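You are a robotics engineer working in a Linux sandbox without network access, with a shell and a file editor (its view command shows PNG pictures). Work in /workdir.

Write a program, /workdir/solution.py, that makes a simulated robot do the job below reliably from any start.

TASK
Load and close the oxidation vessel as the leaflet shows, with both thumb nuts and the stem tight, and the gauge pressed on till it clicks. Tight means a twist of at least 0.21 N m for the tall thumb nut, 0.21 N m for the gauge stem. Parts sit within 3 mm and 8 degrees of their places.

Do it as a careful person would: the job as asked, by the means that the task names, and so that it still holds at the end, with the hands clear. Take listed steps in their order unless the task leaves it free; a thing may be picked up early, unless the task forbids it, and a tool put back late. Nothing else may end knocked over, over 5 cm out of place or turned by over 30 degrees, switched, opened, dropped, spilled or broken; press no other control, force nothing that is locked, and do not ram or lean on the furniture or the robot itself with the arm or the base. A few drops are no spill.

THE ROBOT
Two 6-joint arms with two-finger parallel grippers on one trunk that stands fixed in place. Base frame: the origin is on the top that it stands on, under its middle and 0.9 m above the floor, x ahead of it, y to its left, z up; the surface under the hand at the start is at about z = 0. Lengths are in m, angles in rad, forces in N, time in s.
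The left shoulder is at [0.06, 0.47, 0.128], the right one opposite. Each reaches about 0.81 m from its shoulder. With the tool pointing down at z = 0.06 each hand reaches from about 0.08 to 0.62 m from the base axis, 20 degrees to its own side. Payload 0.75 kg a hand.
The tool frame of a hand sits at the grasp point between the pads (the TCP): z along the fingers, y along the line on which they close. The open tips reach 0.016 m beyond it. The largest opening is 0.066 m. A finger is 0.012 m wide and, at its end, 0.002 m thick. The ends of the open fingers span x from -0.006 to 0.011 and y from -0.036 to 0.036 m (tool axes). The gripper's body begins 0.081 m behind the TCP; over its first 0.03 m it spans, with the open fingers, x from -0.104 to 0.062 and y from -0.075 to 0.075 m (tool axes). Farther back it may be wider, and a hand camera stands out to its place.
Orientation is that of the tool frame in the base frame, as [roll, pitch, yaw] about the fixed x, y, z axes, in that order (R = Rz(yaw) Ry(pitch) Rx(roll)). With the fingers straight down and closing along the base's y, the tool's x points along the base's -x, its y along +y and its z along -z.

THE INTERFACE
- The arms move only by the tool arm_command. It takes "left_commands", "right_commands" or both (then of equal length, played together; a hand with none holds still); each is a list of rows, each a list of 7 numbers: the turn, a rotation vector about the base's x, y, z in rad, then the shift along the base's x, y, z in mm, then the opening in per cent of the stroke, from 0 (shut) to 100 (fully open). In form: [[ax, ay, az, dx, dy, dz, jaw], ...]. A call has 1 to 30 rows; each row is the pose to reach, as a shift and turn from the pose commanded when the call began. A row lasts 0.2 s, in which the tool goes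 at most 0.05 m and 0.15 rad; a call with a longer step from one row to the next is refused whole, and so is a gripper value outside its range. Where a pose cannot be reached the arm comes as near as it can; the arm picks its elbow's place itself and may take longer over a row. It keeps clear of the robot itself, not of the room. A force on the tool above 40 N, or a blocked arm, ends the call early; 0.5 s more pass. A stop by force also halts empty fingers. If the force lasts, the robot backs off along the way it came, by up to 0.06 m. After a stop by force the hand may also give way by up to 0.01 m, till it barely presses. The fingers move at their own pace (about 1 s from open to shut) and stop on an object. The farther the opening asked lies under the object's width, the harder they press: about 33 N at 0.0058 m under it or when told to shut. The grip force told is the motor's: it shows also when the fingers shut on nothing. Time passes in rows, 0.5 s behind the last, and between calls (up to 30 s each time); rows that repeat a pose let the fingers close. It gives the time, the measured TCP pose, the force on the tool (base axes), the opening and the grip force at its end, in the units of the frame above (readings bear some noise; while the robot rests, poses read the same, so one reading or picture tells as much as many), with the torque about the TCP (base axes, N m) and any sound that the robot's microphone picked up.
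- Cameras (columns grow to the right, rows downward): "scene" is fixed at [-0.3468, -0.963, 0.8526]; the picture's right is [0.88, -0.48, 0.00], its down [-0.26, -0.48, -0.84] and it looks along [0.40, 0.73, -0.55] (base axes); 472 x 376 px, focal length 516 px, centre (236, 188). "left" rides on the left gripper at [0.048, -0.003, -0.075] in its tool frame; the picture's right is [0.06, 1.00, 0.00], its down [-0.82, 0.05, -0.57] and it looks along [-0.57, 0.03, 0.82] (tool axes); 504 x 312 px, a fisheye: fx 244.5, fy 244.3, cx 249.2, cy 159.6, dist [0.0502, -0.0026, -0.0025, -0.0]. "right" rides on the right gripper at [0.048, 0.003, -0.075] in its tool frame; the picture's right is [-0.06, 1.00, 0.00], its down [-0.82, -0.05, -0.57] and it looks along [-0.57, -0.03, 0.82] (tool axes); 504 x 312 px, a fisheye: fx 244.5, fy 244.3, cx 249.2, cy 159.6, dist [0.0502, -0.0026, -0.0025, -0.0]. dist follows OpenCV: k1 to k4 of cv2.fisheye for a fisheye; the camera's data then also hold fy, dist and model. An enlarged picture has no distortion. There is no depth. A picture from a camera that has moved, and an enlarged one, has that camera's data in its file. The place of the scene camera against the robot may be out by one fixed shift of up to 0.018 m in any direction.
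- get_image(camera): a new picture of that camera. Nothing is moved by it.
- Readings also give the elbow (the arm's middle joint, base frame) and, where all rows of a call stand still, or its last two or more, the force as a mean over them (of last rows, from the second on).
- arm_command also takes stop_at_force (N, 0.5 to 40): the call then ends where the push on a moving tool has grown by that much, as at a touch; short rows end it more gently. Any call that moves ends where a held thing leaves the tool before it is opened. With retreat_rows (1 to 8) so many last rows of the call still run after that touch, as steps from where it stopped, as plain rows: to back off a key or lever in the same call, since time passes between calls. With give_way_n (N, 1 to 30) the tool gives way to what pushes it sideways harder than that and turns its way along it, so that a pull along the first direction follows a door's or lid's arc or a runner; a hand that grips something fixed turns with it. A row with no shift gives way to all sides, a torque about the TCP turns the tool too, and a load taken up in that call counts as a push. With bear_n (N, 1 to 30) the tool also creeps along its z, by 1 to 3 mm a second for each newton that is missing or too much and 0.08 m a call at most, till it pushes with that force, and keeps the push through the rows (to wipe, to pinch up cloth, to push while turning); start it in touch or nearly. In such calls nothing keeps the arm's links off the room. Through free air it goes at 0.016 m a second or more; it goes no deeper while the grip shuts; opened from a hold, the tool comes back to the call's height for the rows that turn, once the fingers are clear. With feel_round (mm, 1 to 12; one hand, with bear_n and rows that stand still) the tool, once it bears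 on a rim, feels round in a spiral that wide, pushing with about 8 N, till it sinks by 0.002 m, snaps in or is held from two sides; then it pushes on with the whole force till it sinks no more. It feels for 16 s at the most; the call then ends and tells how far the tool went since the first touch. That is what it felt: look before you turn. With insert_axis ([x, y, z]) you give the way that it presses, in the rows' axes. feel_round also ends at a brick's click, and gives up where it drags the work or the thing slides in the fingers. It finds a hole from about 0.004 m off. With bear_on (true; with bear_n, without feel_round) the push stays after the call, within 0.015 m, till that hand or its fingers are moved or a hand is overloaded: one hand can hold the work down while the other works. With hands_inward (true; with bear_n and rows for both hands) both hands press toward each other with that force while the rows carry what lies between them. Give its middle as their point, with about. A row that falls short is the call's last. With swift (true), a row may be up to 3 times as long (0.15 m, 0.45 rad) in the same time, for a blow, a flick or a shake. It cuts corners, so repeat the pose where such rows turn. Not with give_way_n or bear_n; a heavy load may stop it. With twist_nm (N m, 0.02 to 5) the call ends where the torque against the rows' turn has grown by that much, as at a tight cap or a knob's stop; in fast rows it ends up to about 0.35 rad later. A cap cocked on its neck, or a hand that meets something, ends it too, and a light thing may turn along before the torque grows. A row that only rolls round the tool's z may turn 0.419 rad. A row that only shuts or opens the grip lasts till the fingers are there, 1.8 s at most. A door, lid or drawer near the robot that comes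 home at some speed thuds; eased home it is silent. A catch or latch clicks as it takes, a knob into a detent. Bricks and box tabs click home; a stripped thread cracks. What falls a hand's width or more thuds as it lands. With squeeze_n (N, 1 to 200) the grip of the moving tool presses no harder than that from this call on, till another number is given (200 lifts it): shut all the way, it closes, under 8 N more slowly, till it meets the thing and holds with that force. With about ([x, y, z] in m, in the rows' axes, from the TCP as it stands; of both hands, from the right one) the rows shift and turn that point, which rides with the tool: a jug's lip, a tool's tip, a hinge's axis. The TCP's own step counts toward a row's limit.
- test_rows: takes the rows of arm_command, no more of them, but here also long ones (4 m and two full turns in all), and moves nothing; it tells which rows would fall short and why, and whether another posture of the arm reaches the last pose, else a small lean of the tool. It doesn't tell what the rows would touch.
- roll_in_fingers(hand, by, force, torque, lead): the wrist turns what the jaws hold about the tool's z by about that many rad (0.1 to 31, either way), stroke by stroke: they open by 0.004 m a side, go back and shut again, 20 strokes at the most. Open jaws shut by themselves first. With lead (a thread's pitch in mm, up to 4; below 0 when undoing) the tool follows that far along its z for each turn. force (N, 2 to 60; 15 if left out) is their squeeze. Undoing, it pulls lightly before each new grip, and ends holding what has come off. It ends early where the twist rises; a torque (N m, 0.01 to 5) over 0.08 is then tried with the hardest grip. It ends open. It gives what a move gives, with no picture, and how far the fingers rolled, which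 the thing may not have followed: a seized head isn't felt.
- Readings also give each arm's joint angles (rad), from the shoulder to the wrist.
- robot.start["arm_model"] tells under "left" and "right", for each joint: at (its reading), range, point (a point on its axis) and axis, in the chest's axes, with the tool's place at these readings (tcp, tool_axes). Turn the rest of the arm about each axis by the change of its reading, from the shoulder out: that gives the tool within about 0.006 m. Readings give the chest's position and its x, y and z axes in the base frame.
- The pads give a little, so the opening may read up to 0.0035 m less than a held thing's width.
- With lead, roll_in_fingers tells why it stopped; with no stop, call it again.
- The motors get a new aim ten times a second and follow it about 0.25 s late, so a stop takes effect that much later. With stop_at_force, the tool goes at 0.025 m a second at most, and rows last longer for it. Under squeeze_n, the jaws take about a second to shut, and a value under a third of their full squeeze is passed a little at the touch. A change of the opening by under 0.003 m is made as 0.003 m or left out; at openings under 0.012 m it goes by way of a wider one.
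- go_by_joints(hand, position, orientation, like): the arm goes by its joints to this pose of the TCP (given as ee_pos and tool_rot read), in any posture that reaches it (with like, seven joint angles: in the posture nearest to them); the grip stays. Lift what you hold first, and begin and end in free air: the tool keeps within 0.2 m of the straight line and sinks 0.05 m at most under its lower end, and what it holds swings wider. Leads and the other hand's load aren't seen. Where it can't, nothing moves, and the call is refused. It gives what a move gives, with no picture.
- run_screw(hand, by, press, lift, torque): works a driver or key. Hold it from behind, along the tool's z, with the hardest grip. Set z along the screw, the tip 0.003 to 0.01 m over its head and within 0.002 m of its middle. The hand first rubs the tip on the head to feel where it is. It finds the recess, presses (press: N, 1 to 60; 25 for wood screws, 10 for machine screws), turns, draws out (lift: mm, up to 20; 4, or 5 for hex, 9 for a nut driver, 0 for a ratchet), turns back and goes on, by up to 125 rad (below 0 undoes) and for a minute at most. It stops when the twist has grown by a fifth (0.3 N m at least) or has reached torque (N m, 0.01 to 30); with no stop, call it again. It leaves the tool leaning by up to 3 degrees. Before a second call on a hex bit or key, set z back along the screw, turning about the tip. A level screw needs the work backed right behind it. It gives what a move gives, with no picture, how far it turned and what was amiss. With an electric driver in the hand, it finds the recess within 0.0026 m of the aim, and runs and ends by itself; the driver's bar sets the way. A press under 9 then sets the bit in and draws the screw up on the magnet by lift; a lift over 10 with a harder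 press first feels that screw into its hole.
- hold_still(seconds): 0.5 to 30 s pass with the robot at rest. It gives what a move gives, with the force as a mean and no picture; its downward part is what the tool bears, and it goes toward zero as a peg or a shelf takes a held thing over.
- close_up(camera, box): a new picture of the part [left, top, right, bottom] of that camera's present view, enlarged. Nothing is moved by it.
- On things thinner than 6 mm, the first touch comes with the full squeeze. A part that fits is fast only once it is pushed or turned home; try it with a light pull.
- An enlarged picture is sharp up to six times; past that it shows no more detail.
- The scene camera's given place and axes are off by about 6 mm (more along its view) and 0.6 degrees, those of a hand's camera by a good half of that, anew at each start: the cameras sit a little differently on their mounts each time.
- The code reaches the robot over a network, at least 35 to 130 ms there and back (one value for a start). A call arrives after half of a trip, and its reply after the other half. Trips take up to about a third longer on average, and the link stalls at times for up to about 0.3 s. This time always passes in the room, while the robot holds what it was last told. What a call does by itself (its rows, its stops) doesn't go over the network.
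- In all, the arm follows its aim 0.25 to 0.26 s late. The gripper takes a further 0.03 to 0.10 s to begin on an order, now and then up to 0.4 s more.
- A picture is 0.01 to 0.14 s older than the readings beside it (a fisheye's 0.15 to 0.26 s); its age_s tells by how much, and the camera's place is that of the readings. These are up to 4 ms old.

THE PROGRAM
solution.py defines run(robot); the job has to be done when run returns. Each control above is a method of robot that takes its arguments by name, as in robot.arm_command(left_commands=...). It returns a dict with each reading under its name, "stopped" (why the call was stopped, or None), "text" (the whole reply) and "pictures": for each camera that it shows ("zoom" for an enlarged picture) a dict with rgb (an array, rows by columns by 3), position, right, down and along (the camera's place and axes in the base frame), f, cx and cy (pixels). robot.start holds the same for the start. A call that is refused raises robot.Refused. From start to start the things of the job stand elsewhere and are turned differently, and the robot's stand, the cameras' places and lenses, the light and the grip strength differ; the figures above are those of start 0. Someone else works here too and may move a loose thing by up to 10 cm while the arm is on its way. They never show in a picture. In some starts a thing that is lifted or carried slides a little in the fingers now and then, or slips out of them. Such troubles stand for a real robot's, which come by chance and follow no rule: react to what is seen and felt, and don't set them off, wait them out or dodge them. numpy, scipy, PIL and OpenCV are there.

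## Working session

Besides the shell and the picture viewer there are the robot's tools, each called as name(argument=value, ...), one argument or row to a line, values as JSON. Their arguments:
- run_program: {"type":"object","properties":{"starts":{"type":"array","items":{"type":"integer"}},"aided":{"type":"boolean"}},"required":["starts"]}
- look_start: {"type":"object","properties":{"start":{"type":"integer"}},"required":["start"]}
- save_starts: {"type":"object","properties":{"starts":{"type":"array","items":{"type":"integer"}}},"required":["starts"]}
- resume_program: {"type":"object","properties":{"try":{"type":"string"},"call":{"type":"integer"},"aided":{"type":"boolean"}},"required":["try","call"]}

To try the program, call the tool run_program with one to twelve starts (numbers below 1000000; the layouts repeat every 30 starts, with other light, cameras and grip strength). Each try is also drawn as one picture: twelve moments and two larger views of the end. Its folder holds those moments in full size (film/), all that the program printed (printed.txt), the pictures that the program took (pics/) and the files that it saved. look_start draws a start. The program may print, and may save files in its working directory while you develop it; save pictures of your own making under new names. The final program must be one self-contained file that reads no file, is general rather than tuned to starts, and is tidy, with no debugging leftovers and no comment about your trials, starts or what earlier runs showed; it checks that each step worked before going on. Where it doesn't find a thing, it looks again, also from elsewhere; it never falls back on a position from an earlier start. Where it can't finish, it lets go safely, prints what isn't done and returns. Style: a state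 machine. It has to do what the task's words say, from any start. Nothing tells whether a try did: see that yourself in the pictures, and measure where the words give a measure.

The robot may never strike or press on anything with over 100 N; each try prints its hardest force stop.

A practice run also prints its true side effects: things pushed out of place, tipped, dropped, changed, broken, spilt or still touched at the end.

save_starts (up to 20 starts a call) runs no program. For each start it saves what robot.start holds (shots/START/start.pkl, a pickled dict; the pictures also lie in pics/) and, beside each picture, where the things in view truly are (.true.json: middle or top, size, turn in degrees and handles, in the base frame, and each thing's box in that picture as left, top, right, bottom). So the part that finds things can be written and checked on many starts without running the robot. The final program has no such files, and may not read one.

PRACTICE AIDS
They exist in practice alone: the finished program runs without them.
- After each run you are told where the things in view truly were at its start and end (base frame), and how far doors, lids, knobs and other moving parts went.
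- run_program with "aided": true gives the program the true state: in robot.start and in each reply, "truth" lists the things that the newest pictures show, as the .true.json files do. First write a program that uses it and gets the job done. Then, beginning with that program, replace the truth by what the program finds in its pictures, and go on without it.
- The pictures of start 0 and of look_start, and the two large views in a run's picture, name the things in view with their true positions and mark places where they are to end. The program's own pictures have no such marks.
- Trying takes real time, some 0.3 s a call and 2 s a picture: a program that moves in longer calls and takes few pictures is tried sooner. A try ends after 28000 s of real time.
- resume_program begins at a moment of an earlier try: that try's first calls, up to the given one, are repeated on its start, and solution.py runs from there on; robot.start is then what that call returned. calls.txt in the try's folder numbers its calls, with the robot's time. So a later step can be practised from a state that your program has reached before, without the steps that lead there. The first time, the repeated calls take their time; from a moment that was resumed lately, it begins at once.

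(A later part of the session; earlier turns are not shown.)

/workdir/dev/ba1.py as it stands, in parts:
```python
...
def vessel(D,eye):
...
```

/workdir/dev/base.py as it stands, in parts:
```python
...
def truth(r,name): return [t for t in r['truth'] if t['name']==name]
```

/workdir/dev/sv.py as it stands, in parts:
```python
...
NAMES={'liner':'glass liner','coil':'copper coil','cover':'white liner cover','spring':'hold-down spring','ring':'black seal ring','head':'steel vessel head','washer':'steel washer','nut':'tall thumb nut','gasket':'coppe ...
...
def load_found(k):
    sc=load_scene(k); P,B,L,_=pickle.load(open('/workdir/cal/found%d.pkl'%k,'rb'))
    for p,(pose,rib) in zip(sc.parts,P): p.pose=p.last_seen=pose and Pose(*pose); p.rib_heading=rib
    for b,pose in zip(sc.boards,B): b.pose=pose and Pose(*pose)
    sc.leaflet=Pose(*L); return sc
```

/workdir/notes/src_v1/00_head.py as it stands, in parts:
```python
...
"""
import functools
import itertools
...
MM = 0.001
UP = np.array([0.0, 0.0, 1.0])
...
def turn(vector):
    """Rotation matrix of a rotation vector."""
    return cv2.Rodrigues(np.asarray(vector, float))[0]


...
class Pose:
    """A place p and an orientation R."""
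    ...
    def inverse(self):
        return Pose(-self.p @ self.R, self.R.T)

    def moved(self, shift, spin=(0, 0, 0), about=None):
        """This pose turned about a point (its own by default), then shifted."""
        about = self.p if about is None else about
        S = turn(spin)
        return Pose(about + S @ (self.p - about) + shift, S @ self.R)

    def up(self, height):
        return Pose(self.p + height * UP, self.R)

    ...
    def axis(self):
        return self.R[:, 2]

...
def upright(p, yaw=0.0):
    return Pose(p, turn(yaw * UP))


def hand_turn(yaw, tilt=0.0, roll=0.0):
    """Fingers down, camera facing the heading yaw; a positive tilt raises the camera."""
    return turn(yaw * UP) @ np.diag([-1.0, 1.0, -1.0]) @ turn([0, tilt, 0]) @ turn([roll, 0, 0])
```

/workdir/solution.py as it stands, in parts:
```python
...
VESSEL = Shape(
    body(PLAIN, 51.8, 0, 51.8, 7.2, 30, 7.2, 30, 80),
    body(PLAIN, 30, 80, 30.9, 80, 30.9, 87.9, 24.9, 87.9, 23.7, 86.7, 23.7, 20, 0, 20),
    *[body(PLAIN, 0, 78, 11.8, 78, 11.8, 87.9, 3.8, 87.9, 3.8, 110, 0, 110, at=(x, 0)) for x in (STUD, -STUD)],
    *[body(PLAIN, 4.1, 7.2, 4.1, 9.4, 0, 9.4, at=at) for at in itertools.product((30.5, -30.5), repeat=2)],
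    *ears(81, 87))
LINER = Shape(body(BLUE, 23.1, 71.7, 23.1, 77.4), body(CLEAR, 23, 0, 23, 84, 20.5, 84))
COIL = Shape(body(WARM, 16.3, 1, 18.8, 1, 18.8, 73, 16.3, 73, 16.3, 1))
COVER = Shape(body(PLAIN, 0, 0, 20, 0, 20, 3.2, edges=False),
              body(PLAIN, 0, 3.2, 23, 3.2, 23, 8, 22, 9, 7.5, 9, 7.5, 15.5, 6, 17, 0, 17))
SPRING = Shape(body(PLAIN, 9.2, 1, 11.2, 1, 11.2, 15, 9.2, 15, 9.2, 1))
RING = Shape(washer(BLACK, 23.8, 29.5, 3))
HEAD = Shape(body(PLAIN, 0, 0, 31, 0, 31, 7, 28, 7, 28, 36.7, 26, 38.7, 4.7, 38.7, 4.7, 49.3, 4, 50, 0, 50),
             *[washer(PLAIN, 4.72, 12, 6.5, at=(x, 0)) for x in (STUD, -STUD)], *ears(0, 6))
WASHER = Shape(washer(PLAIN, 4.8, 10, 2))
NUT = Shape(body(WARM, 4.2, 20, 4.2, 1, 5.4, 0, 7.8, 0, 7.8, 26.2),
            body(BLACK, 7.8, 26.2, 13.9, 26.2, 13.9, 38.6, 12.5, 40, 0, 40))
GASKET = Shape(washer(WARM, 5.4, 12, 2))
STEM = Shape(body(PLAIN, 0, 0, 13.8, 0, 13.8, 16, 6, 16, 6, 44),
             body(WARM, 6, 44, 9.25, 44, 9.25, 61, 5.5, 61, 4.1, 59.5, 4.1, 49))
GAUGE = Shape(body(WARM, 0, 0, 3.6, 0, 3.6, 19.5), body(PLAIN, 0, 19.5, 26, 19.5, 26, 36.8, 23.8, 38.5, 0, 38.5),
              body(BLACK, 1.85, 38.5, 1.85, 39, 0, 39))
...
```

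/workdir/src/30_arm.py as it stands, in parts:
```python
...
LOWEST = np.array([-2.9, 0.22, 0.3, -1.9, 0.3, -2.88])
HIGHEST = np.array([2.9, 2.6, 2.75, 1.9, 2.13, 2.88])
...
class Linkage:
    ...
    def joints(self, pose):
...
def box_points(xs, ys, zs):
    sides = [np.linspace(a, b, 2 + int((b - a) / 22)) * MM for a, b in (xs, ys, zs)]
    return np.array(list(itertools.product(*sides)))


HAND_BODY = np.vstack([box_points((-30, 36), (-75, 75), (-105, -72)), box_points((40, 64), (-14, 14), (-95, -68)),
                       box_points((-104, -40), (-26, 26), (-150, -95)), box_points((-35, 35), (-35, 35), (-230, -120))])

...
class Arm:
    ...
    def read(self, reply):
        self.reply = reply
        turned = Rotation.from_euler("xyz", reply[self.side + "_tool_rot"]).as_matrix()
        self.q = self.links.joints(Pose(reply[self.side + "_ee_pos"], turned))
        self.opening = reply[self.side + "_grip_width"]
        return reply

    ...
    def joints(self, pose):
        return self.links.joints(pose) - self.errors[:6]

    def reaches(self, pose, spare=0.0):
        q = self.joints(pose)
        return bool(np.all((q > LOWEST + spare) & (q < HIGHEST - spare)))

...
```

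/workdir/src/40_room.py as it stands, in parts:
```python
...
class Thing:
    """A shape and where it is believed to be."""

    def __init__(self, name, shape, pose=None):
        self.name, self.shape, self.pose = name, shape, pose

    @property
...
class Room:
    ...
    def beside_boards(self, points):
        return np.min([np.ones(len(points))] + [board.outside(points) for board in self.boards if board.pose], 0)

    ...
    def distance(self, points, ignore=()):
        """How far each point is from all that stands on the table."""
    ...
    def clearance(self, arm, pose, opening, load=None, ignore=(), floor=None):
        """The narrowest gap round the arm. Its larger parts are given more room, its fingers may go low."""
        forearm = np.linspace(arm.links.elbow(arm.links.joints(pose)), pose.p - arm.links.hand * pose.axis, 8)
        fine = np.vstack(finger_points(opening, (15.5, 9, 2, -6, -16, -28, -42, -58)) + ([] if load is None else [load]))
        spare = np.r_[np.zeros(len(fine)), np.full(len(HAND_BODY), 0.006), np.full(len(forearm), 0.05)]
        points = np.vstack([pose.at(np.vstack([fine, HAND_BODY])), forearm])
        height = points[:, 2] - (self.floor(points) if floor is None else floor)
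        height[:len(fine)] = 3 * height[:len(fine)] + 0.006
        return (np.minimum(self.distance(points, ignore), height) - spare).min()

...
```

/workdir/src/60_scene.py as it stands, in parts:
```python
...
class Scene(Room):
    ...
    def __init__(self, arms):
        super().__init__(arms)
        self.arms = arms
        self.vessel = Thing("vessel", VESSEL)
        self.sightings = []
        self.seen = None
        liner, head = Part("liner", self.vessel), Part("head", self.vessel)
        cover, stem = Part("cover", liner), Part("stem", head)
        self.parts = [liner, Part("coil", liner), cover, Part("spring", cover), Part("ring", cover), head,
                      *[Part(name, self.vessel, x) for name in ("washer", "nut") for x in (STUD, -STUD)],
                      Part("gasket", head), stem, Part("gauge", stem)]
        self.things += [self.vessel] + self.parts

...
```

View /workdir/view/m.png

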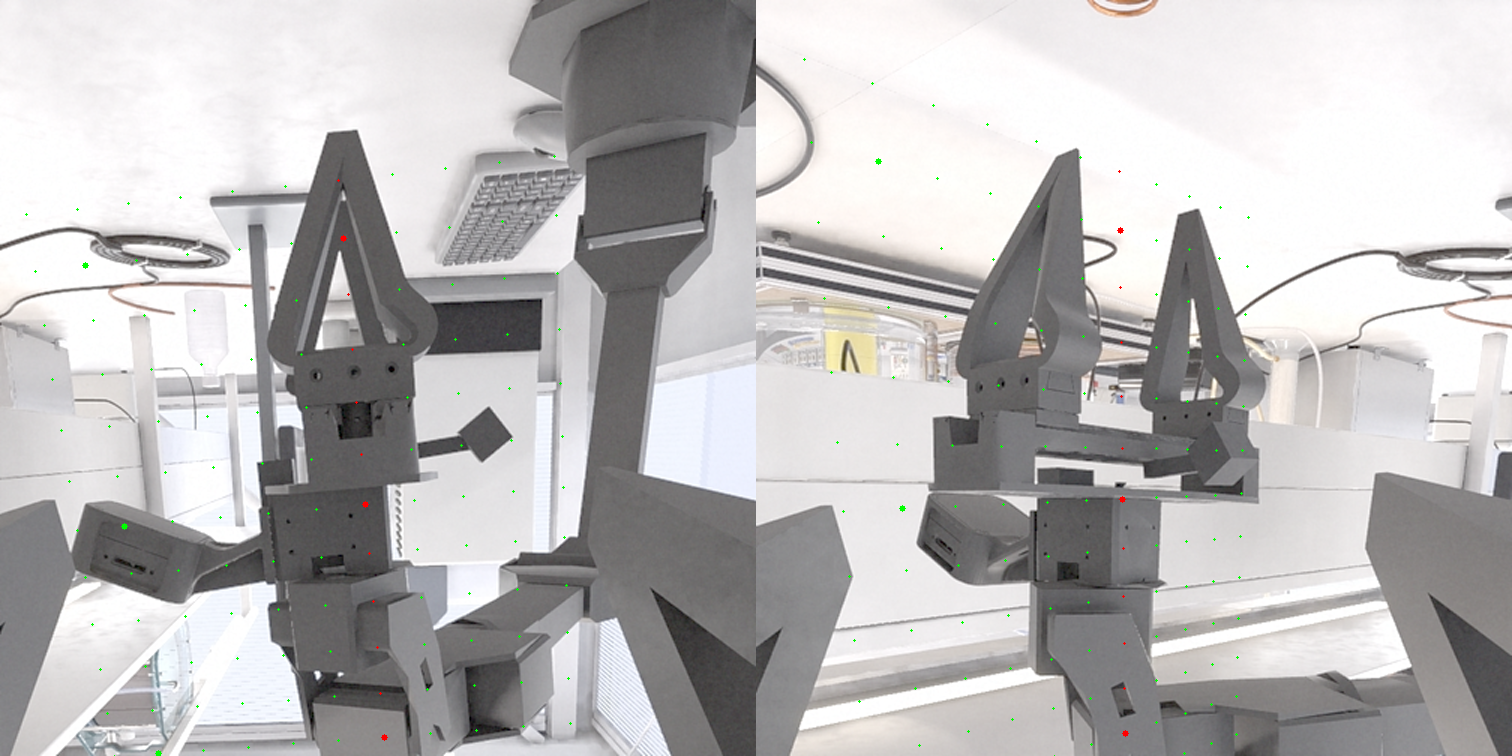

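```bash
cd /workdir; for r in 021_start4 021_start0 021_start1; do echo == $r; grep -E "ROLL|pushed|^\[[0-9]+\]     \[|inspect (nut|stem|head|wash|gask)" runs/$r/log.txt | cut -c1-330 | head -40; done; cat runs/021_start4/printed.txt | cut -c1-900 | tail -12
```

```text
== 021_start4
[133] inspect head 0.6798606520614306 [-1.3175 -0.1664  5.8201] 0.6900341063897285 z 0.09782013881671156
[158] inspect washer 0.41415977128758913 [-1.9949  0.0542  6.1579] 1.8991800094587539 z 0.1046579457951839
[211] pushed [0.7894 0.3093 1.9727] [2.7, -0.3, 9.1] [([0.29, 0.082, 0.129], -106.0, 0, [0.109, 0.149]), ([0.221, -0.314, 0.014], -167.0, 90, [0.0, 0.028])]
[213] pushed [0.7282 0.2405 2.3846] [2.0, 0.2, 13.1] [([0.29, 0.082, 0.129], -106.0, 0, [0.109, 0.149]), ([0.221, -0.314, 0.014], -167.0, 90, [0.0, 0.028])]
[214] ROLL [0.2902 0.081  0.1549] [-1.07  1.02  1.15  0.06  1.46  1.27] 0.0658 {'stopped': None, 'clock': 411.6, 'fingers rolled': 6.301, 'strokes': 3}
[215]     [([0.29, 0.082, 0.128], -103.0, 0, [0.108, 0.148]), ([0.221, -0.314, 0.014], -167.0, 90, [0.0, 0.028])]
[216] ROLL [0.2921 0.0823 0.152 ] [-1.06  1.02  1.15  0.06  1.46  1.28] 0.0413 {'stopped': None, 'clock': 451.3, 'fingers rolled': 6.301, 'strokes': 5}
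[217]     [([0.29, 0.082, 0.127], -143.0, 0, [0.107, 0.147]), ([0.221, -0.314, 0.014], -167.0, 90, [0.0, 0.028])]
[218] ROLL [0.2919 0.0813 0.1499] [-1.06  1.02  1.15  0.06  1.45  1.28] 0.0416 {'stopped': None, 'clock': 480.4, 'fingers rolled': 6.301, 'strokes': 3}
[219]     [([0.29, 0.082, 0.125], -145.0, 0, [0.105, 0.145]), ([0.221, -0.314, 0.014], -167.0, 90, [0.0, 0.028])]
[220] ROLL [0.2909 0.0824 0.1494] [-1.06  1.02  1.15  0.05  1.46  1.29] 0.0416 {'stopped': None, 'clock': 509.7, 'fingers rolled': 6.301, 'strokes': 3}
[221]     [([0.29, 0.082, 0.124], -146.0, 0, [0.104, 0.144]), ([0.221, -0.314, 0.014], -167.0, 90, [0.0, 0.028])]
[222] ROLL [0.2917 0.0811 0.1497] [-1.06  1.02  1.15  0.05  1.45  1.29] 0.0416 {'stopped': None, 'clock': 538.9, 'fingers rolled': 6.301, 'strokes': 3}
[223]     [([0.29, 0.082, 0.123], -146.0, 0, [0.103, 0.143]), ([0.221, -0.314, 0.014], -167.0, 90, [0.0, 0.028])]
[224] ROLL [0.291  0.0825 0.1493] [-1.06  1.02  1.15  0.05  1.46  1.3 ] 0.0416 {'stopped': None, 'clock': 567.9, 'fingers rolled': 6.301, 'strokes': 3}
[225]     [([0.29, 0.082, 0.122], -147.0, 0, [0.102, 0.142]), ([0.221, -0.314, 0.014], -167.0, 90, [0.0, 0.028])]
[226] ROLL [0.2926 0.0827 0.1499] [-1.05  1.02  1.15  0.05  1.46  1.31] 0.0416 {'stopped': None, 'clock': 596.7, 'fingers rolled': 6.301, 'strokes': 3}
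[227]     [([0.29, 0.082, 0.12], -147.0, 0, [0.1, 0.14]), ([0.221, -0.314, 0.014], -167.0, 90, [0.0, 0.028])]
[228] ROLL [0.2914 0.0824 0.1482] [-1.05  1.01  1.15  0.04  1.46  0.1 ] 0.0413 {'stopped': 'the twist at the wrist rose to the torque asked for', 'clock': 634.0, 'fingers rolled': 5.079, 'strokes': 4}
[229]     [([0.29, 0.082, 0.119], -56.0, 0, [0.099, 0.139]), ([0.221, -0.314, 0.014], -167.0, 90, [0.0, 0.028])]
[232] inspect nut 0.3669711849160493 [-0.7523 -1.628  -8.1456] 1.707030629820706 z 0.09785436800676948
== 021_start0
[25] inspect head 0.6717946323245193 [-0.8294 -0.3866  1.9018] 0.2944035964016821 z 0.08990184090672199
[47] inspect gasket 0.8786512669454857 [-0.32   -0.0062 -0.9507] 1.3410409983310367 z 0.12765118669291858
[94] pushed [-0.0393 -0.3501 -0.5884] [1.6, 6.1, 2.6] [([0.241, -0.03, 0.166], 150.0, 0, [0.136, 0.197])]
[96] pushed [ 0.0243 -0.246  -0.6569] [1.4, 6.3, 6.1] [([0.241, -0.03, 0.166], 150.0, 0, [0.136, 0.197])]
[97] ROLL [ 0.2402 -0.0299  0.1971] [ 1.19  0.96  0.89 -0.02  1.65  2.66] 0.0655 {'stopped': None, 'clock': 224.6, 'fingers rolled': 2.461, 'strokes': 4}
[98]     [([0.24, -0.031, 0.166], 28.0, 0, [0.135, 0.196])]
[99] ROLL [ 0.2424 -0.0296  0.1829] [ 1.18  0.96  0.94 -0.01  1.6   3.06] 0.0658 {'stopped': None, 'clock': 287.4, 'fingers rolled': 3.159, 'strokes': 3}
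[100]     [([0.241, -0.031, 0.165], -151.0, 0, [0.135, 0.196])]
[101] ROLL [ 0.2407 -0.0264  0.1655] [ 1.18  0.96  0.99 -0.    1.53  3.06] 0.0125 {'stopped': 'the grip shut on nothing', 'clock': 361.8, 'fingers rolled': 1.065, 'strokes': 2}
[102]     [([0.241, -0.03, 0.165], 151.0, 0, [0.134, 0.196])]
[105] inspect stem 0.4949822830651219 [-0.4006  0.4747 -1.182 ] 1.012708597355083 z 0.13471984731806416
== 021_start1
[89] inspect washer 0.7650995200882383 [ 1.1694 -0.0888 -0.4029] 1.5207781944939336 z 0.08759713154356294
right_wrist_force: [0.1, 0.1, -0.4]
right_mean force: [0.06, 0.07, 0.19]
right_moment: [-0.01, -0.01, -0.01]
right_grip_width: 0.0626
right_grip_force: 0.1
right_joint angles: [-0.005, -0.452, 0.0, 1.614, -0.049, 1.763, 0.003]
right_elbow: [-0.0171, -0.47, 0.4242]
chest position: [-0.0001, 0.0002, 0.1279]
chest axes: [[1.0, 0.0, 0.0], [0.0, 1.0, 0.0], [0.0, 0.0, 1.0]]
fingers rolled: 5.079
strokes: 4
stopped: the twist at the wrist rose to the torque asked for
```

```bash
cd /workdir; cat > /tmp/t1.py <<'EOF'
exec(open('/workdir/dev/sv.py').read())
known=set(NAMES.values())|{'leaflet','rib board','peg board'}
for k in range(30):
    sc=load_found(k); out=[]
    for nm,ts in sc.truth.items():
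        if nm in known: continue
        for t in ts:
            d=min((np.linalg.norm((p.middle-t['centre'])[:2]),p.name) for p in sc.parts)
            if d[0]<.25: out.append('%s %s sz%s near %s %.2f'%(nm,np.round(t['centre'],2).tolist(),(np.array(t['size'])*1000).round().astype(int).tolist(),d[1],d[0]))
    print(k,'; '.join(out))
EOF
python3 /tmp/t1.py
```

```text
0 
1 
2 black ball cup [0.2, -0.6, 0.01] sz[36, 36, 12] near gauge 0.25
3 
4 
5 
6 
7 
8 
9 
10 
11 black ball cup [0.25, -0.65, 0.01] sz[36, 36, 12] near stem 0.24
12 
13 black ball cup [0.15, -0.55, 0.01] sz[36, 36, 12] near gauge 0.25
14 
15 
16 steel ball pot [0.31, -0.65, 0.02] sz[119, 54, 32] near stem 0.25; black ball cup [0.2, -0.65, 0.01] sz[36, 36, 12] near stem 0.24
17 
18 
19 
20 
21 
22 
23 
24 
25 
26 black ball cup [0.15, -0.6, 0.01] sz[36, 36, 12] near nut 0.25
27 
28 
29 
```

```bash
cd /workdir; python3 - <<'EOF'
f='src/30_arm.py'; s=open(f).read()
s=s.replace('''HAND_BODY = np.vstack([box_points((-30, 36), (-75, 75), (-105, -72)), box_points((40, 64), (-14, 14), (-95, -68)),
                       box_points((-104, -40), (-26, 26), (-150, -95)), box_points((-35, 35), (-35, 35), (-230, -120))])''',
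'''HAND_BODY = np.vstack([box_points((-21, 21), (-75, 75), (-100, -80)), box_points((-30, 28), (-75, 75), (-112, -106)),
                       box_points((40, 64), (-14, 14), (-95, -68)), box_points((-104, -40), (-26, 26), (-150, -98)),
                       box_points((-35, 35), (-35, 35), (-230, -120))])''')
open(f,'w').write(s)
f='src/40_room.py'; s=open(f).read()
s=s.replace("(15.5, 9, 2, -6, -16, -28, -42, -58)","(15.5, 9, 2, -6, -16, -28, -42, -60)")
open(f,'w').write(s)
EOF
cat > src/45_parts.py <<'EOF'
# ------------------------------------------------------------------- parts

PITCH = 1.25 * MM


def resting(shape, lean, level, headings, span=2 * np.pi):
    """Poses of a shape that leans so far, with its middle so many millimetres over the origin."""
    return [Pose(level * MM * UP - R @ shape.middle, R)
            for R in (turn(span * k / headings * UP) @ turn([0, lean, 0]) for k in range(headings))]


class Kind:
    """A kind of part, and how it is found, held and seated. Lengths are given in millimetres.

    sure: the least score at which a search counts it as found.
    grips: a width to span, its height on the part, and how far behind the finger tips it is held.
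    The first grip is the one to seat it with. squeeze: in newtons. room: how much wider the fingers open.
    wall: a ring is held by its wall, so far from its middle.
    seat: the height of its bottom on its base. entry: the height at which it first meets it.
    drop: it is let go so far above its seat. thread: it is screwed down by so much.
    ribs: the places along its board where it may lie.
    lying: its lean and the height of its middle when it lies on its side.
    """

    def __init__(self, shape, sure, grips, squeeze, seat, entry, room=16, wall=0, drop=0, thread=0, ribs=(), lying=None):
        self.shape, self.sure, self.grips, self.squeeze, self.ribs = shape, sure, grips, squeeze, np.array(ribs) * MM
        self.seat, self.entry, self.room, self.wall, self.drop, self.thread = (
            np.array([seat, entry, room, wall, drop, thread]) * MM)
        self.standing = resting(shape, 0, shape.middle[2] / MM + 16 * bool(ribs), 8 if shape is HEAD else 1, np.pi)
        self.lying = resting(shape, *lying, 14) if lying else []


# The most distinct come first: what has been found is left out of the search for the rest.
KINDS = {
    "coil": Kind(COIL, 0.42, [(37.6, 71, 4)], 6, seat=3, entry=84, drop=15, lying=(np.pi / 2, 19)),
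    "ring": Kind(RING, 0.42, [(5.7, 2, 1.5)], 12, seat=-13, entry=9, room=12, wall=26.6, drop=22, ribs=[-60]),
    "cover": Kind(COVER, 0.42, [(15, 14, 3)], 12, seat=80.8, entry=84),
    "gauge": Kind(GAUGE, 0.38, [(52, 29, 6)], 200, seat=50, entry=61, lying=(0.72, 15)),
    "head": Kind(HEAD, 0.3, [(56, 26, 10)], 200, seat=92, entry=110),
    "nut": Kind(NUT, 0.3, [(27.8, 34, 4)], 200, seat=102, entry=110, thread=7.2, lying=(1.47, 14)),
    "stem": Kind(STEM, 0.3, [(27.6, 10, 4), (18.5, 54, 4)], 200, seat=42, entry=50, thread=6, lying=(1.66, 12)),
    "washer": Kind(WASHER, 0.45, [(20, 1, 3.5)], 8, seat=100, entry=110, drop=3.5, ribs=[10, 60]),
    "gasket": Kind(GASKET, 0.27, [(24, 1, 3.5)], 8, seat=40, entry=50, drop=3.5, ribs=[12]),
    "spring": Kind(SPRING, 0.3, [(22.4, 8, 4)], 6, seat=9, entry=17, lying=(np.pi / 2, 11)),
    "liner": Kind(LINER, 0.22, [(46, 78, 6)], 12, seat=20, entry=88, lying=(np.pi / 2, 23)),
}


class Hold(Pose):
    """The tool's pose in a part's frame. What is to be screwed is held on the wrist's axis."""

    def __init__(self, kind, grip, yaw, tilt):
        self.grip, self.tilt = grip, tilt
        self.width, level, deep = np.array(grip) * MM
        self.centre, self.opening = level * UP, min(self.width + kind.room, 0.066)
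        R = hand_turn(yaw, tilt)
        pad = 0.5 * MM if kind.thread and not tilt else 3.5 * MM
        super().__init__(self.centre - R @ [pad, kind.wall, 15.5 * MM - deep], R)


class Part(Thing):
    """A loose part. It goes on its base, so many millimetres along the line of the studs."""

    def __init__(self, name, base, aside=0):
        super().__init__(name, KINDS[name].shape)
        self.kind, self.base, self.aside = KINDS[name], base, aside * MM
        self.last_seen = None
        self.rib_heading = None
        self.in_hand = None
        self.seated = False
        self.tight = not self.kind.thread
        self.failures = 0

    def seat(self, base=None, height=0.0):
        """Its place on its base, which may be given another pose than the believed one."""
        return (base or self.base.pose) @ Pose([self.aside, 0, self.kind.seat + height])
EOF
cat > src/70_plan.py <<'EOF'
# ---------------------------------------------------------------- planning

Move = collections.namedtuple("Move", "score arm hold rest", defaults=(0.0, None, None, None))


def best(moves):
    return max(moves, key=lambda move: move.score, default=Move())


def both_ways(*degrees):
    return sorted({sign * np.radians(angle) for angle in degrees for sign in (1, -1)})


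def level_yaw(pose, tilt):
    """The yaw of the hold that takes a lying part from above with the fingers side by side."""
    low = pose.R.T @ -UP
    return np.arctan2(low[1], low[0]) + np.pi * (tilt > 0)


def chain(*eases):
    return 0.7 * min(eases) + 0.3 * np.mean(eases) if min(eases) > 0 else 0.0


class Planner:
    """Plans the next move of one part: an arm, a hold and, unless it goes to its seat, a rest on the table."""

    def __init__(self, scene, part, busy):
        self.scene, self.part, self.kind, self.busy = scene, part, part.kind, busy
        self.standing = functools.cache(self.standing)

    def ease(self, arm, tool, opening, ignore, back):
        """How well a pose and the way into it suit the arm; at zero or below they do not."""
        poses = [tool.moved(back * t) for t in (0, 0.3, 1)]
        if not all(arm.reaches(pose) for pose in poses):
            return -1.0
        gap = min(self.scene.clearance(arm, pose, min(opening, 0.066), None, ignore) for pose in poses)
        q = arm.joints(tool)
        return min(gap / 0.012, 1.0) * (0.4 + min(np.min([q - LOWEST, HIGHEST - q]), 0.6)) if gap > 0 else gap

    def on_table(self, arm, pose, hold):
        tool, ignore = pose @ hold, [self.part] + self.scene.boards * (self.part.rib_heading is not None)
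        return self.ease(arm, tool, hold.opening, ignore, -0.06 * tool.axis)

    def yaws(self, pose, tilt):
        """The yaws of the holds that suit the part as it rests, each with its merit."""
        if pose.lean > 0.5:
            return [(level_yaw(pose, tilt) + roll, 1 - 0.8 * abs(roll)) for roll in (0, 0.3, -0.3, 0.55, -0.55)]
        if self.part.name == "head":
            middle, aside = np.pi / 2, 0.45
        elif self.part.rib_heading is not None:
            middle, aside = self.part.rib_heading - pose.yaw, 0.22
        else:
            return [(k * np.pi / 12, 1) for k in range(24)]
        return [(middle + flip + k * aside, 1 - 0.1 * abs(k)) for flip in (0, np.pi) for k in (0, 1, -1)]

    def takes(self, pose, tilts, grips, count=None):
        """The easiest way to take the part from that pose, for each arm, grip and tilt that allow one."""
        for arm, grip, tilt in itertools.product(self.scene.arms, grips, tilts):
            holds = [(merit, Hold(self.kind, grip, yaw, tilt)) for yaw, merit in self.yaws(pose, tilt)[:count]]
            move = best(Move(merit * self.on_table(arm, pose, hold), arm, hold) for merit, hold in holds)
            if move.score > 0:
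                yield move

    def placing(self, arm, hold, in_hand=None):
        """The best way to put the part in: its seat, turned about its axis."""
        part, kind, moves = self.part, self.kind, []
        ignore = [part, part.base]
        if part.name in ("liner", "coil", "cover", "spring", "ring"):
            ignore += [self.scene.vessel] + [other for other in self.scene.parts if other.seated]
        count = 2 if part.name == "head" else 24
        for k in range(count):
            seat = part.seat().moved(0, UP * 2 * np.pi * k / count)
            tool = seat @ (in_hand.inverse() if in_hand else hold)
            ease = self.ease(arm, tool.up(kind.drop + 0.004), hold.width + 0.01, ignore,
                             (kind.entry - kind.seat + 0.006) * UP)
            if kind.thread:
                ease *= 1 - 0.15 * (arm.joints(tool)[5] + 2.3)
            moves.append(Move(ease, arm, hold, seat))
        return best(moves)

    def seating(self, pose):
        """The best way to take the part from that pose straight to its seat."""
        found = Move()
        for tilt in (0,) if self.kind.thread else (0, 15, 30, 45):
            if found.score < 0.5:
                found = best([found] + [
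                    Move(chain(take, self.placing(arm, hold).score) * (1 - 0.008 * tilt) * self.liking(arm), arm, hold)
                    for take, arm, hold, _ in self.takes(pose, both_ways(tilt), self.kind.grips[:1])])
        return found

    def liking(self, arm):
        return 1.0 if arm is self.busy else 0.93

    @functools.cached_property
    def spots(self):
        """Free places on the table from which the part can be seated, with their worth."""
        scene, part, spots = self.scene, self.part, []
        grid = np.array(list(itertools.product(np.arange(0.14, 0.5, 0.025), np.arange(-0.3, 0.34, 0.025), [0])))
        grid[:, 1] += scene.vessel.pose.p[1]
        gap = np.min([scene.distance(grid + height * UP, [part]) for height in (0.005, 0.04, 0.085)]
                     + [scene.beside_boards(grid) + 0.01], 0)
        able = [arm for arm in scene.arms if self.placing(arm, Hold(self.kind, self.kind.grips[0], 0, 0)).score > 0]
        reach = np.min([np.linalg.norm((grid - arm.links.shoulder)[:, :2], axis=1) for arm in able or scene.arms], 0)
        handy = (6 * np.minimum(gap, 0.085) - 0.9 * np.linalg.norm(grid - part.middle, axis=1)
                 - 8 * np.maximum(abs(reach - 0.39) - 0.12, 0))
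        for k in np.argsort(-handy):
            if (len(spots) < 16 and gap[k] > 0.025 + part.shape.radius
                    and all(np.linalg.norm(grid[k] - spot) > 0.04 for spot in spots)):
                spots.append(grid[k])
        worths = [self.seating(upright(spot)).score * (1 - 0.01 * rank) for rank, spot in enumerate(spots)]
        return [(worth, spot) for worth, spot in zip(worths, spots) if worth > 0]

    def standing(self, arm, grip, tilt):
        """The best way to stand the part on a free spot, as a pose of the tool."""
        hold, found = Hold(self.kind, grip, 0, tilt), Move()
        for worth, spot in self.spots:
            if chain(worth, 1) > found.score + 0.05:
                found = best([found] + [Move(chain(worth, self.on_table(arm, pose, hold)), arm, hold, pose @ hold)
                                        for pose in (upright(spot, k * np.pi / 6) for k in range(12))])
        return found

    def righting(self, pose, count=None):
        """The best way to take the part from that pose and stand it on a free spot."""
        moves, tilts = [], both_ways(36, 44, 52, 60, 70) if pose.lean > 1 else both_ways(0, 20, 40)
        for take, arm, hold, _ in self.takes(pose, tilts, self.kind.grips, count):
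            put = self.standing(arm, hold.grip, hold.tilt)
            if put.score > 0:
                score = chain(take, put.score) * self.liking(arm) * (1 - 0.3 * abs(abs(hold.tilt) - pose.lean / 2))
                moves.append(Move(score, arm, hold, put.rest @ hold.inverse()))
        return best(moves)

    def relaying(self, pose):
        """The best way to lay the part down where and how it can be stood up next."""
        rests = [rest.moved(spot) for _, spot in self.spots[:7] for rest in self.kind.lying]
        rests, moves = sorted(((self.righting(rest, 1).score, rest) for rest in rests), key=lambda r: -r[0])[:20], []
        for take, arm, hold, _ in self.takes(pose, both_ways(45, 60, 75, 90, 105, 120, 135), self.kind.grips):
            for worth, rest in rests:
                level = Hold(self.kind, hold.grip, level_yaw(rest, hold.tilt), hold.tilt)
                score = chain(take, self.on_table(arm, rest, level), worth) * self.liking(arm)
                moves.append(Move(score * (0.6 - 0.1 * abs(abs(hold.tilt) - pose.lean)), arm, hold,
                                  rest @ level @ hold.inverse()))
        return best(moves)

    def next_move(self):
        move = self.seating(self.part.pose)
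        if move.score <= 0:
            move = self.righting(self.part.pose)
            if move.score < 0.4:
                move = best([move, self.relaying(self.part.pose)])
        return move
EOF
sed -i 's/^import functools/import collections\nimport functools/' src/00_head.py
cat > dev/t_plan.py <<'EOF'
exec(open('/workdir/dev/sv.py').read())
ks=range(int(sys.argv[1]),30,int(sys.argv[2]))
for k in ks:
    sc=load_found(k); out=[]; busy=None; T0=time.time()
    if k==6: sc.vessel.pose=upright(sc.vessel.pose.p,np.pi/2)
    sc.parts[5].pose=upright(sc.parts[5].pose.p,np.radians(sc.truth[NAMES['head']][0]['yaw']))
    for p in sc.parts:
        t=time.time(); s=''
        for _ in range(4):
            m=Planner(sc,p,busy).next_move()
            if m.score<=0: s+='FAIL'; break
            busy=m.arm; tl=np.degrees(m.hold.tilt).round()
            s+='%s%s%s%s'%('' if m.rest is None else 'L' if m.rest.lean>.5 else 'R',busy.side[0],'%d'%tl if tl else '','b'*(m.hold.grip!=p.kind.grips[0]))+('(%.2f)'%m.score if m.score<.35 else '')+' '
            if m.rest is None: break
            p.pose=m.rest; p.rib_heading=None
        out.append('%s:%s'%(p.name[:2],s))
        p.pose=p.seat(); p.seated=True
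    print(k,'%.0fs'%(time.time()-T0),''.join(out),flush=True)
EOF
export OMP_NUM_THREADS=1 OPENBLAS_NUM_THREADS=1; (python3 dev/t_plan.py 0 2 > /tmp/p0.txt 2>&1 & python3 dev/t_plan.py 1 2 > /tmp/p1.txt 2>&1; wait); cat /tmp/p0.txt /tmp/p1.txt | sort -n
```

```text
0 43s li:r co:l co:l sp:l ri:l he:r wa:l wa:l-15(0.35) nu:Lr-105 Rl44 l nu:Lr120(0.15) Rr-44 r ga:r st:Lr105 Rr52b r ga:r15 
1 34s li:r co:l co:l sp:l ri:l he:r wa:l wa:l-15(0.34) nu:Rr36 r nu:Lr-90(0.31) Rr-44 r ga:r st:Lr-105 Rr52b r ga:r 
2 29s li:r co:l co:l sp:l ri:l he:r wa:l wa:l-15 nu:Rl44 l nu:Rr-60 r ga:r st:Lr105 Rr-52b l ga:r15 
3 17s li:l-15 co:l-15 co:l-15 sp:l-30 ri:l he:r wa:l wa:r15(0.31) nu:Rr-60 l nu:Lr90 Rr-44 r ga:r st:Rr-70b r ga:r-15 
4 24s li:l co:l co:r sp:l ri:l he:r wa:l-15(0.35) wa:l-15 nu:Rr-52 l nu:Rl44 r ga:r st:Lr-105b Rr52b r ga:r-15 
5 25s li:l-15 co:l-15 co:l-15 sp:l-15 ri:r he:r wa:l wa:r nu:Rr-52 l nu:Rl-60 r ga:r st:Lr-90(0.29) Rr52b r ga:r15 
6 31s li:l-15 co:l15 co:l-15 sp:l-15 ri:l he:r wa:l wa:r nu:Lr-90 Rl44 l nu:Rr-60 r ga:r st:Ll105(0.25) Rr52b r ga:r15 
7 34s li:l co:l co:l sp:l ri:l he:Rr l30 wa:l wa:l nu:Ll-120(0.30) Rl-44 l nu:Ll105 Rl44 l ga:l-15 st:Ll105 Rl52b l ga:r-30 
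8 18s li:r co:l-15 co:l-15 sp:l-15 ri:l he:r wa:l wa:r nu:Lr105(0.28) Rl-44 l nu:Rl-52 r ga:r st:Rr-70b r ga:r-30 
9 13s li:l co:l co:l sp:l-15 ri:l he:r wa:l-15 wa:l nu:Rr-52 l nu:Rr-36 r ga:r st:Rl44b l ga:r 
10 27s li:l-15 co:l-15 co:l-15 sp:l-15 ri:l he:r wa:l wa:l-30(0.29) nu:Rr-44 l nu:Lr-90 Rr-44 r ga:r st:Lr-90 Rr52b r ga:r15 
11 21s li:l-15 co:l15 co:l-15 sp:r ri:l he:r wa:l wa:l-30(0.29) nu:Rr-36 l nu:Rr52 r ga:r st:Lr105 Rr52b r ga:r-30 
12 26s li:l co:l co:l sp:l ri:l he:r wa:l wa:l-15 nu:Ll90 Rl44 l nu:Lr-90 Rr44 r ga:r st:Rl-70b l ga:r-15 
13 33s li:l co:l co:r-15 sp:l ri:l he:r30 wa:l wa:l nu:Ll90(0.23) Rl44 l nu:Rr-60 r ga:r-15 st:Ll75(0.24) Rl-52b l ga:r30 
14 37s li:l30 co:l15 co:l-15 sp:r-15 ri:l he:r wa:l wa:l-30(0.24) nu:Lr-90(0.31) Rl36 l nu:Lr-135 Rr-52 r ga:r st:Lr120 Rr52b r ga:r15 
15 34s li:l co:l co:l sp:l-15 ri:l he:Rr20 l wa:l wa:l nu:Rr44 l nu:Ll75 Rl44 l ga:r-30 st:Lr-90b Rr52b l ga:l15 
16 25s li:l-15 co:l-15 co:l sp:r-15 ri:l he:r wa:l wa:r15(0.34) nu:Rl-52 l nu:Rr-44(0.16) r ga:r st:Lr105 Rr52b r ga:r 
17 37s li:l co:l co:l sp:l ri:l he:r wa:l wa:l15 nu:Lr90 Rl-60 l nu:Rr-36 r ga:r st:Lr120 Rr-52b l ga:r-30 
18 18s li:l co:l co:l sp:l ri:l he:l15 wa:l wa:l nu:Rr36 l nu:Ll90 Rl-44 l ga:l st:Rl52b l ga:r45 
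19 27s li:l co:l co:l sp:l ri:l he:l wa:l wa:l nu:Ll-90 Rl-44 l nu:Rl-60 l ga:l st:Ll-90b Rl52b l ga:l 
20 14s li:l-15 co:r-15 co:l-15 sp:l-15 ri:l he:r wa:l wa:l-30(0.28) nu:Rr-44 l nu:Rr-44 r ga:r st:Rr52b r ga:r-15 
21 33s li:l15 co:l co:l sp:l15 ri:l he:r wa:l wa:l15(0.29) nu:Lr-105 Rl44 l nu:Rr-44 r ga:r st:Lr-120 Rr52b r ga:r-15 
22 28s li:l co:l co:l sp:l ri:l he:l15 wa:l wa:l nu:Rr-52 l nu:Lr-105 Rr-44 r ga:r-15 st:FAILga:r30 
23 33s li:l co:l co:l sp:l ri:l he:l wa:l wa:l nu:Ll-90 Rl-44 l nu:Rl-44 l ga:l st:Lr90b Rl-70b l ga:r-30 
24 21s li:l-15 co:l-15 co:l-15 sp:r-15 ri:l he:r wa:l wa:r-15(0.32) nu:Rr-60 l nu:Rr-52 r ga:r st:Lr90 Rr52b r ga:r-15 
25 22s li:l co:l co:l sp:l ri:l he:r wa:l wa:l15 nu:Rr-44 l nu:Rr-52 r ga:r st:Lr105(0.18) Rr52b l ga:r-15 
26 29s li:r co:l co:l sp:l ri:l he:r wa:l wa:l nu:Ll60(0.24) Rl-44 l nu:Rr-52 r ga:r st:Lr-90b Rr52b r ga:r-15 
27 16s li:l-15 co:l co:l sp:l ri:l he:r-30 wa:l wa:l nu:Ll105 Rl-44 l nu:Rl-52 l ga:l st:Rl-70b l ga:r-30 
28 20s li:l co:r-15 co:l sp:l ri:l he:r wa:l wa:l-15 nu:Rr-60 l nu:Rr36 r ga:r st:Ll-90 Rl52b l ga:r15 
29 25s li:l co:l co:l sp:l ri:l he:r45 wa:l wa:l nu:Ll75 Rl-44 l nu:Rl52 l ga:r-30 st:Lr90 Rr52b l ga:r-30 
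```

```bash
cd /workdir; python3 - <<'EOF'
f='src/45_parts.py'; s=open(f).read()
s=s.replace('''        return (base or self.base.pose) @ Pose([self.aside, 0, self.kind.seat + height])''','''        base = base or (self.base.pose if self.base.seated else self.base.seat())
        return base @ Pose([self.aside, 0, self.kind.seat + height])''')
s=s.replace('''        self.seated = False
        self.tight''','''        self.tight''')
open(f,'w').write(s)
f='src/40_room.py'; s=open(f).read()
s=s.replace('''    def __init__(self, name, shape, pose=None):
        self.name, self.shape, self.pose = name, shape, pose
''','''    def __init__(self, name, shape, pose=None, seated=False):
        self.name, self.shape, self.pose, self.seated = name, shape, pose, seated
''')
open(f,'w').write(s)
f='src/60_scene.py'; s=open(f).read()
s=s.replace('Thing("vessel", VESSEL)','Thing("vessel", VESSEL, seated=True)')
open(f,'w').write(s)
EOF
cat > dev/t_plan.py <<'EOF'
exec(open('/workdir/dev/sv.py').read())
ks=range(int(sys.argv[1]),30,int(sys.argv[2]))
for k in ks:
    sc=load_found(k); out=[]; busy=None; T0=time.time()
    if k==6: sc.vessel.pose=upright(sc.vessel.pose.p,np.pi/2)
    sc.parts[5].pose=upright(sc.parts[5].pose.p,np.radians(sc.truth[NAMES['head']][0]['yaw']))
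    for p in sc.parts[:5]: p.pose=p.seat(); p.seated=True
    for n,i in enumerate((8,9,11,5,6,7,8,9,10,11,12)):
        p=sc.parts[i]; t=time.time(); s=''
        for _ in range(4):
            if n<3 and p.pose.lean<.5: break
            m=Planner(sc,p,busy).next_move()
            if m.score<=0: s+='FAIL'; break
            busy=m.arm; tl=np.degrees(m.hold.tilt).round()
            s+='%s%s%s%s'%('' if m.rest is None else 'L' if m.rest.lean>.5 else 'R',busy.side[0],'%d'%tl if tl else '','b'*(m.hold.grip!=p.kind.grips[0]))+('(%.2f)'%m.score if m.score<.35 else '')+' '
            if m.rest is None: break
            p.pose=m.rest; p.rib_heading=None
        out.append('%s:%s'%(p.name[:2],s))
        if n>=3: p.pose=p.seat(); p.seated=True
    print(k,'%.0fs'%(time.time()-T0),''.join(out),flush=True)
EOF
export OMP_NUM_THREADS=1 OPENBLAS_NUM_THREADS=1; (python3 dev/t_plan.py 0 2 > /tmp/p0.txt 2>&1 & python3 dev/t_plan.py 1 2 > /tmp/p1.txt 2>&1; wait); cat /tmp/p0.txt /tmp/p1.txt | sort -n
```

```text
0 34s nu:Lr-105 Rl44 nu:Lr120(0.15) Rr-44 st:Lr105 Rr52b he:r wa:l wa:l-15(0.35) nu:l nu:r ga:r st:r ga:r15 
1 26s nu:Rr36 nu:Lr-90(0.31) Rr44 st:Lr-105 Rr-52b he:r wa:l wa:l-15(0.34) nu:r nu:r ga:r st:r ga:r 
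2 26s nu:Rl52 nu:Rr-60 st:Lr105 Rr-52b he:r wa:l wa:l-15 nu:l nu:r ga:r st:l ga:r15 
3 17s nu:Rr-60 nu:Lr90 Rr44 st:Rr-70b he:r wa:l wa:r15(0.31) nu:l nu:r ga:r st:r ga:r-15 
4 19s nu:Rr-60 nu:Rl-52 st:Lr-105b Rr-52b he:r wa:l-15(0.35) wa:l-15 nu:l nu:r ga:r st:l ga:r-15 
5 22s nu:Rr-52 nu:Rl-60 st:Lr-90(0.31) Rr-60b he:r wa:l wa:r nu:l nu:r ga:r st:r ga:r15 
6 28s nu:Lr-90 Rl44 nu:Rr-60 st:Ll-120 Rr52b he:r wa:l wa:r nu:l nu:r ga:r st:r ga:r15 
7 30s nu:Ll-120(0.28) Rl-44 nu:Ll-105 Rl44 st:Ll105 Rl52b he:Rr l30 wa:l wa:l nu:l nu:l ga:l-15 st:l ga:r-30 
8 28s nu:Lr-105 Rl-44 nu:Rl-52 st:Lr-105b Rr52b he:r wa:l wa:r nu:l nu:r ga:r st:r ga:r-30 
9 10s nu:Rr-52 nu:Rr-36 st:Rl-60b he:r wa:l-15 wa:l nu:l nu:r ga:r st:l ga:r 
10 17s nu:Rr44 nu:Lr-105 Rr-44 st:Rr-70b he:r wa:l wa:l-30(0.29) nu:l nu:r ga:r st:r ga:r15 
11 21s nu:Rr-36 nu:Rr52 st:Lr105 Rr52b he:r wa:l wa:l-30(0.29) nu:l nu:r ga:r st:r ga:r-30 
12 18s nu:Rl52 nu:Ll-90 Rr36 st:Rl-70b he:r wa:l wa:l-15 nu:l nu:r ga:r st:l ga:r-15 
13 29s nu:Ll90(0.21) Rl44 nu:Rr-60 st:Ll90 Rl52b he:r30 wa:l wa:l nu:l nu:r ga:r-15 st:l ga:r30 
14 36s nu:Lr-90(0.30) Rl44 nu:Lr-120(0.28) Rr-44 st:Lr-120 Rr52b he:r wa:l wa:l-30(0.24) nu:l nu:r ga:r st:r ga:r15 
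15 39s nu:Rr-60 nu:Lr-90 Rr-44 st:FAILhe:Rr l30 wa:l wa:l nu:l nu:l ga:r-30 st:Lr-90b Rr52b l ga:l15 
16 27s nu:Rl52 nu:Rr-44(0.16) st:Lr120 Rr52b he:r wa:l wa:r15(0.34) nu:l nu:r ga:r st:r ga:r 
17 34s nu:Lr90 Rl-60 nu:Rr-36 st:Lr-105 Rr52b he:r wa:l wa:l15 nu:l nu:r ga:r st:l ga:r-30 
18 16s nu:Rr36 nu:Ll-90 Rl-44 st:Rl-52b he:l15 wa:l wa:l nu:l nu:l ga:l st:l ga:r45 
19 25s nu:Ll-90 Rl-44 nu:Rl-60 st:Ll-90 Rl52b he:l wa:l wa:l nu:l nu:l ga:l st:l ga:l 
20 13s nu:Rr-44 nu:Rr-44 st:Rr60b he:r wa:l wa:l-30(0.28) nu:l nu:r ga:r st:r ga:r-15 
21 31s nu:Lr-105 Rl36 nu:Rr-44 st:Lr-105 Rr52b he:r wa:l wa:l15(0.29) nu:l nu:r ga:r st:l ga:r-15 
22 27s nu:Rr44 nu:Lr-105 Rr44 st:Ll60(0.17) Rl52b he:l15 wa:l wa:l nu:l nu:r ga:r-15 st:l ga:r30 
23 24s nu:Ll-90 Rl-44 nu:Rl-44 st:Rr-70b(0.28) he:l wa:l wa:l nu:l nu:l ga:l st:l ga:r-30 
24 28s nu:Lr75 Rl44 nu:Rr-52 st:Lr90 Rr52b he:r wa:l wa:r-15(0.32) nu:l nu:r ga:r st:r ga:r-15 
25 18s nu:Rr-44 nu:Rr-52 st:Rr-52b(0.12) he:r wa:l wa:l15 nu:l nu:r ga:r st:l ga:r-15 
26 31s nu:Ll75 Rl-44 nu:Rr-52 st:Lr-90 Rr52b he:r wa:l wa:l nu:l nu:r ga:r st:r ga:r-15 
27 17s nu:Ll105 Rl-44 nu:Rl-52 st:Rl-70b he:r-30 wa:l wa:l nu:l nu:l ga:l st:l ga:r-30 
28 19s nu:Rr-60 nu:Rr36 st:Ll-90 Rl52b he:r wa:l wa:l-15 nu:l nu:r ga:r st:l ga:r15 
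29 29s nu:Ll75 Rl-44 nu:Rl52 st:Lr105b Rl52b he:r45 wa:l wa:l nu:l nu:l ga:r-30 st:l ga:r-30 
```

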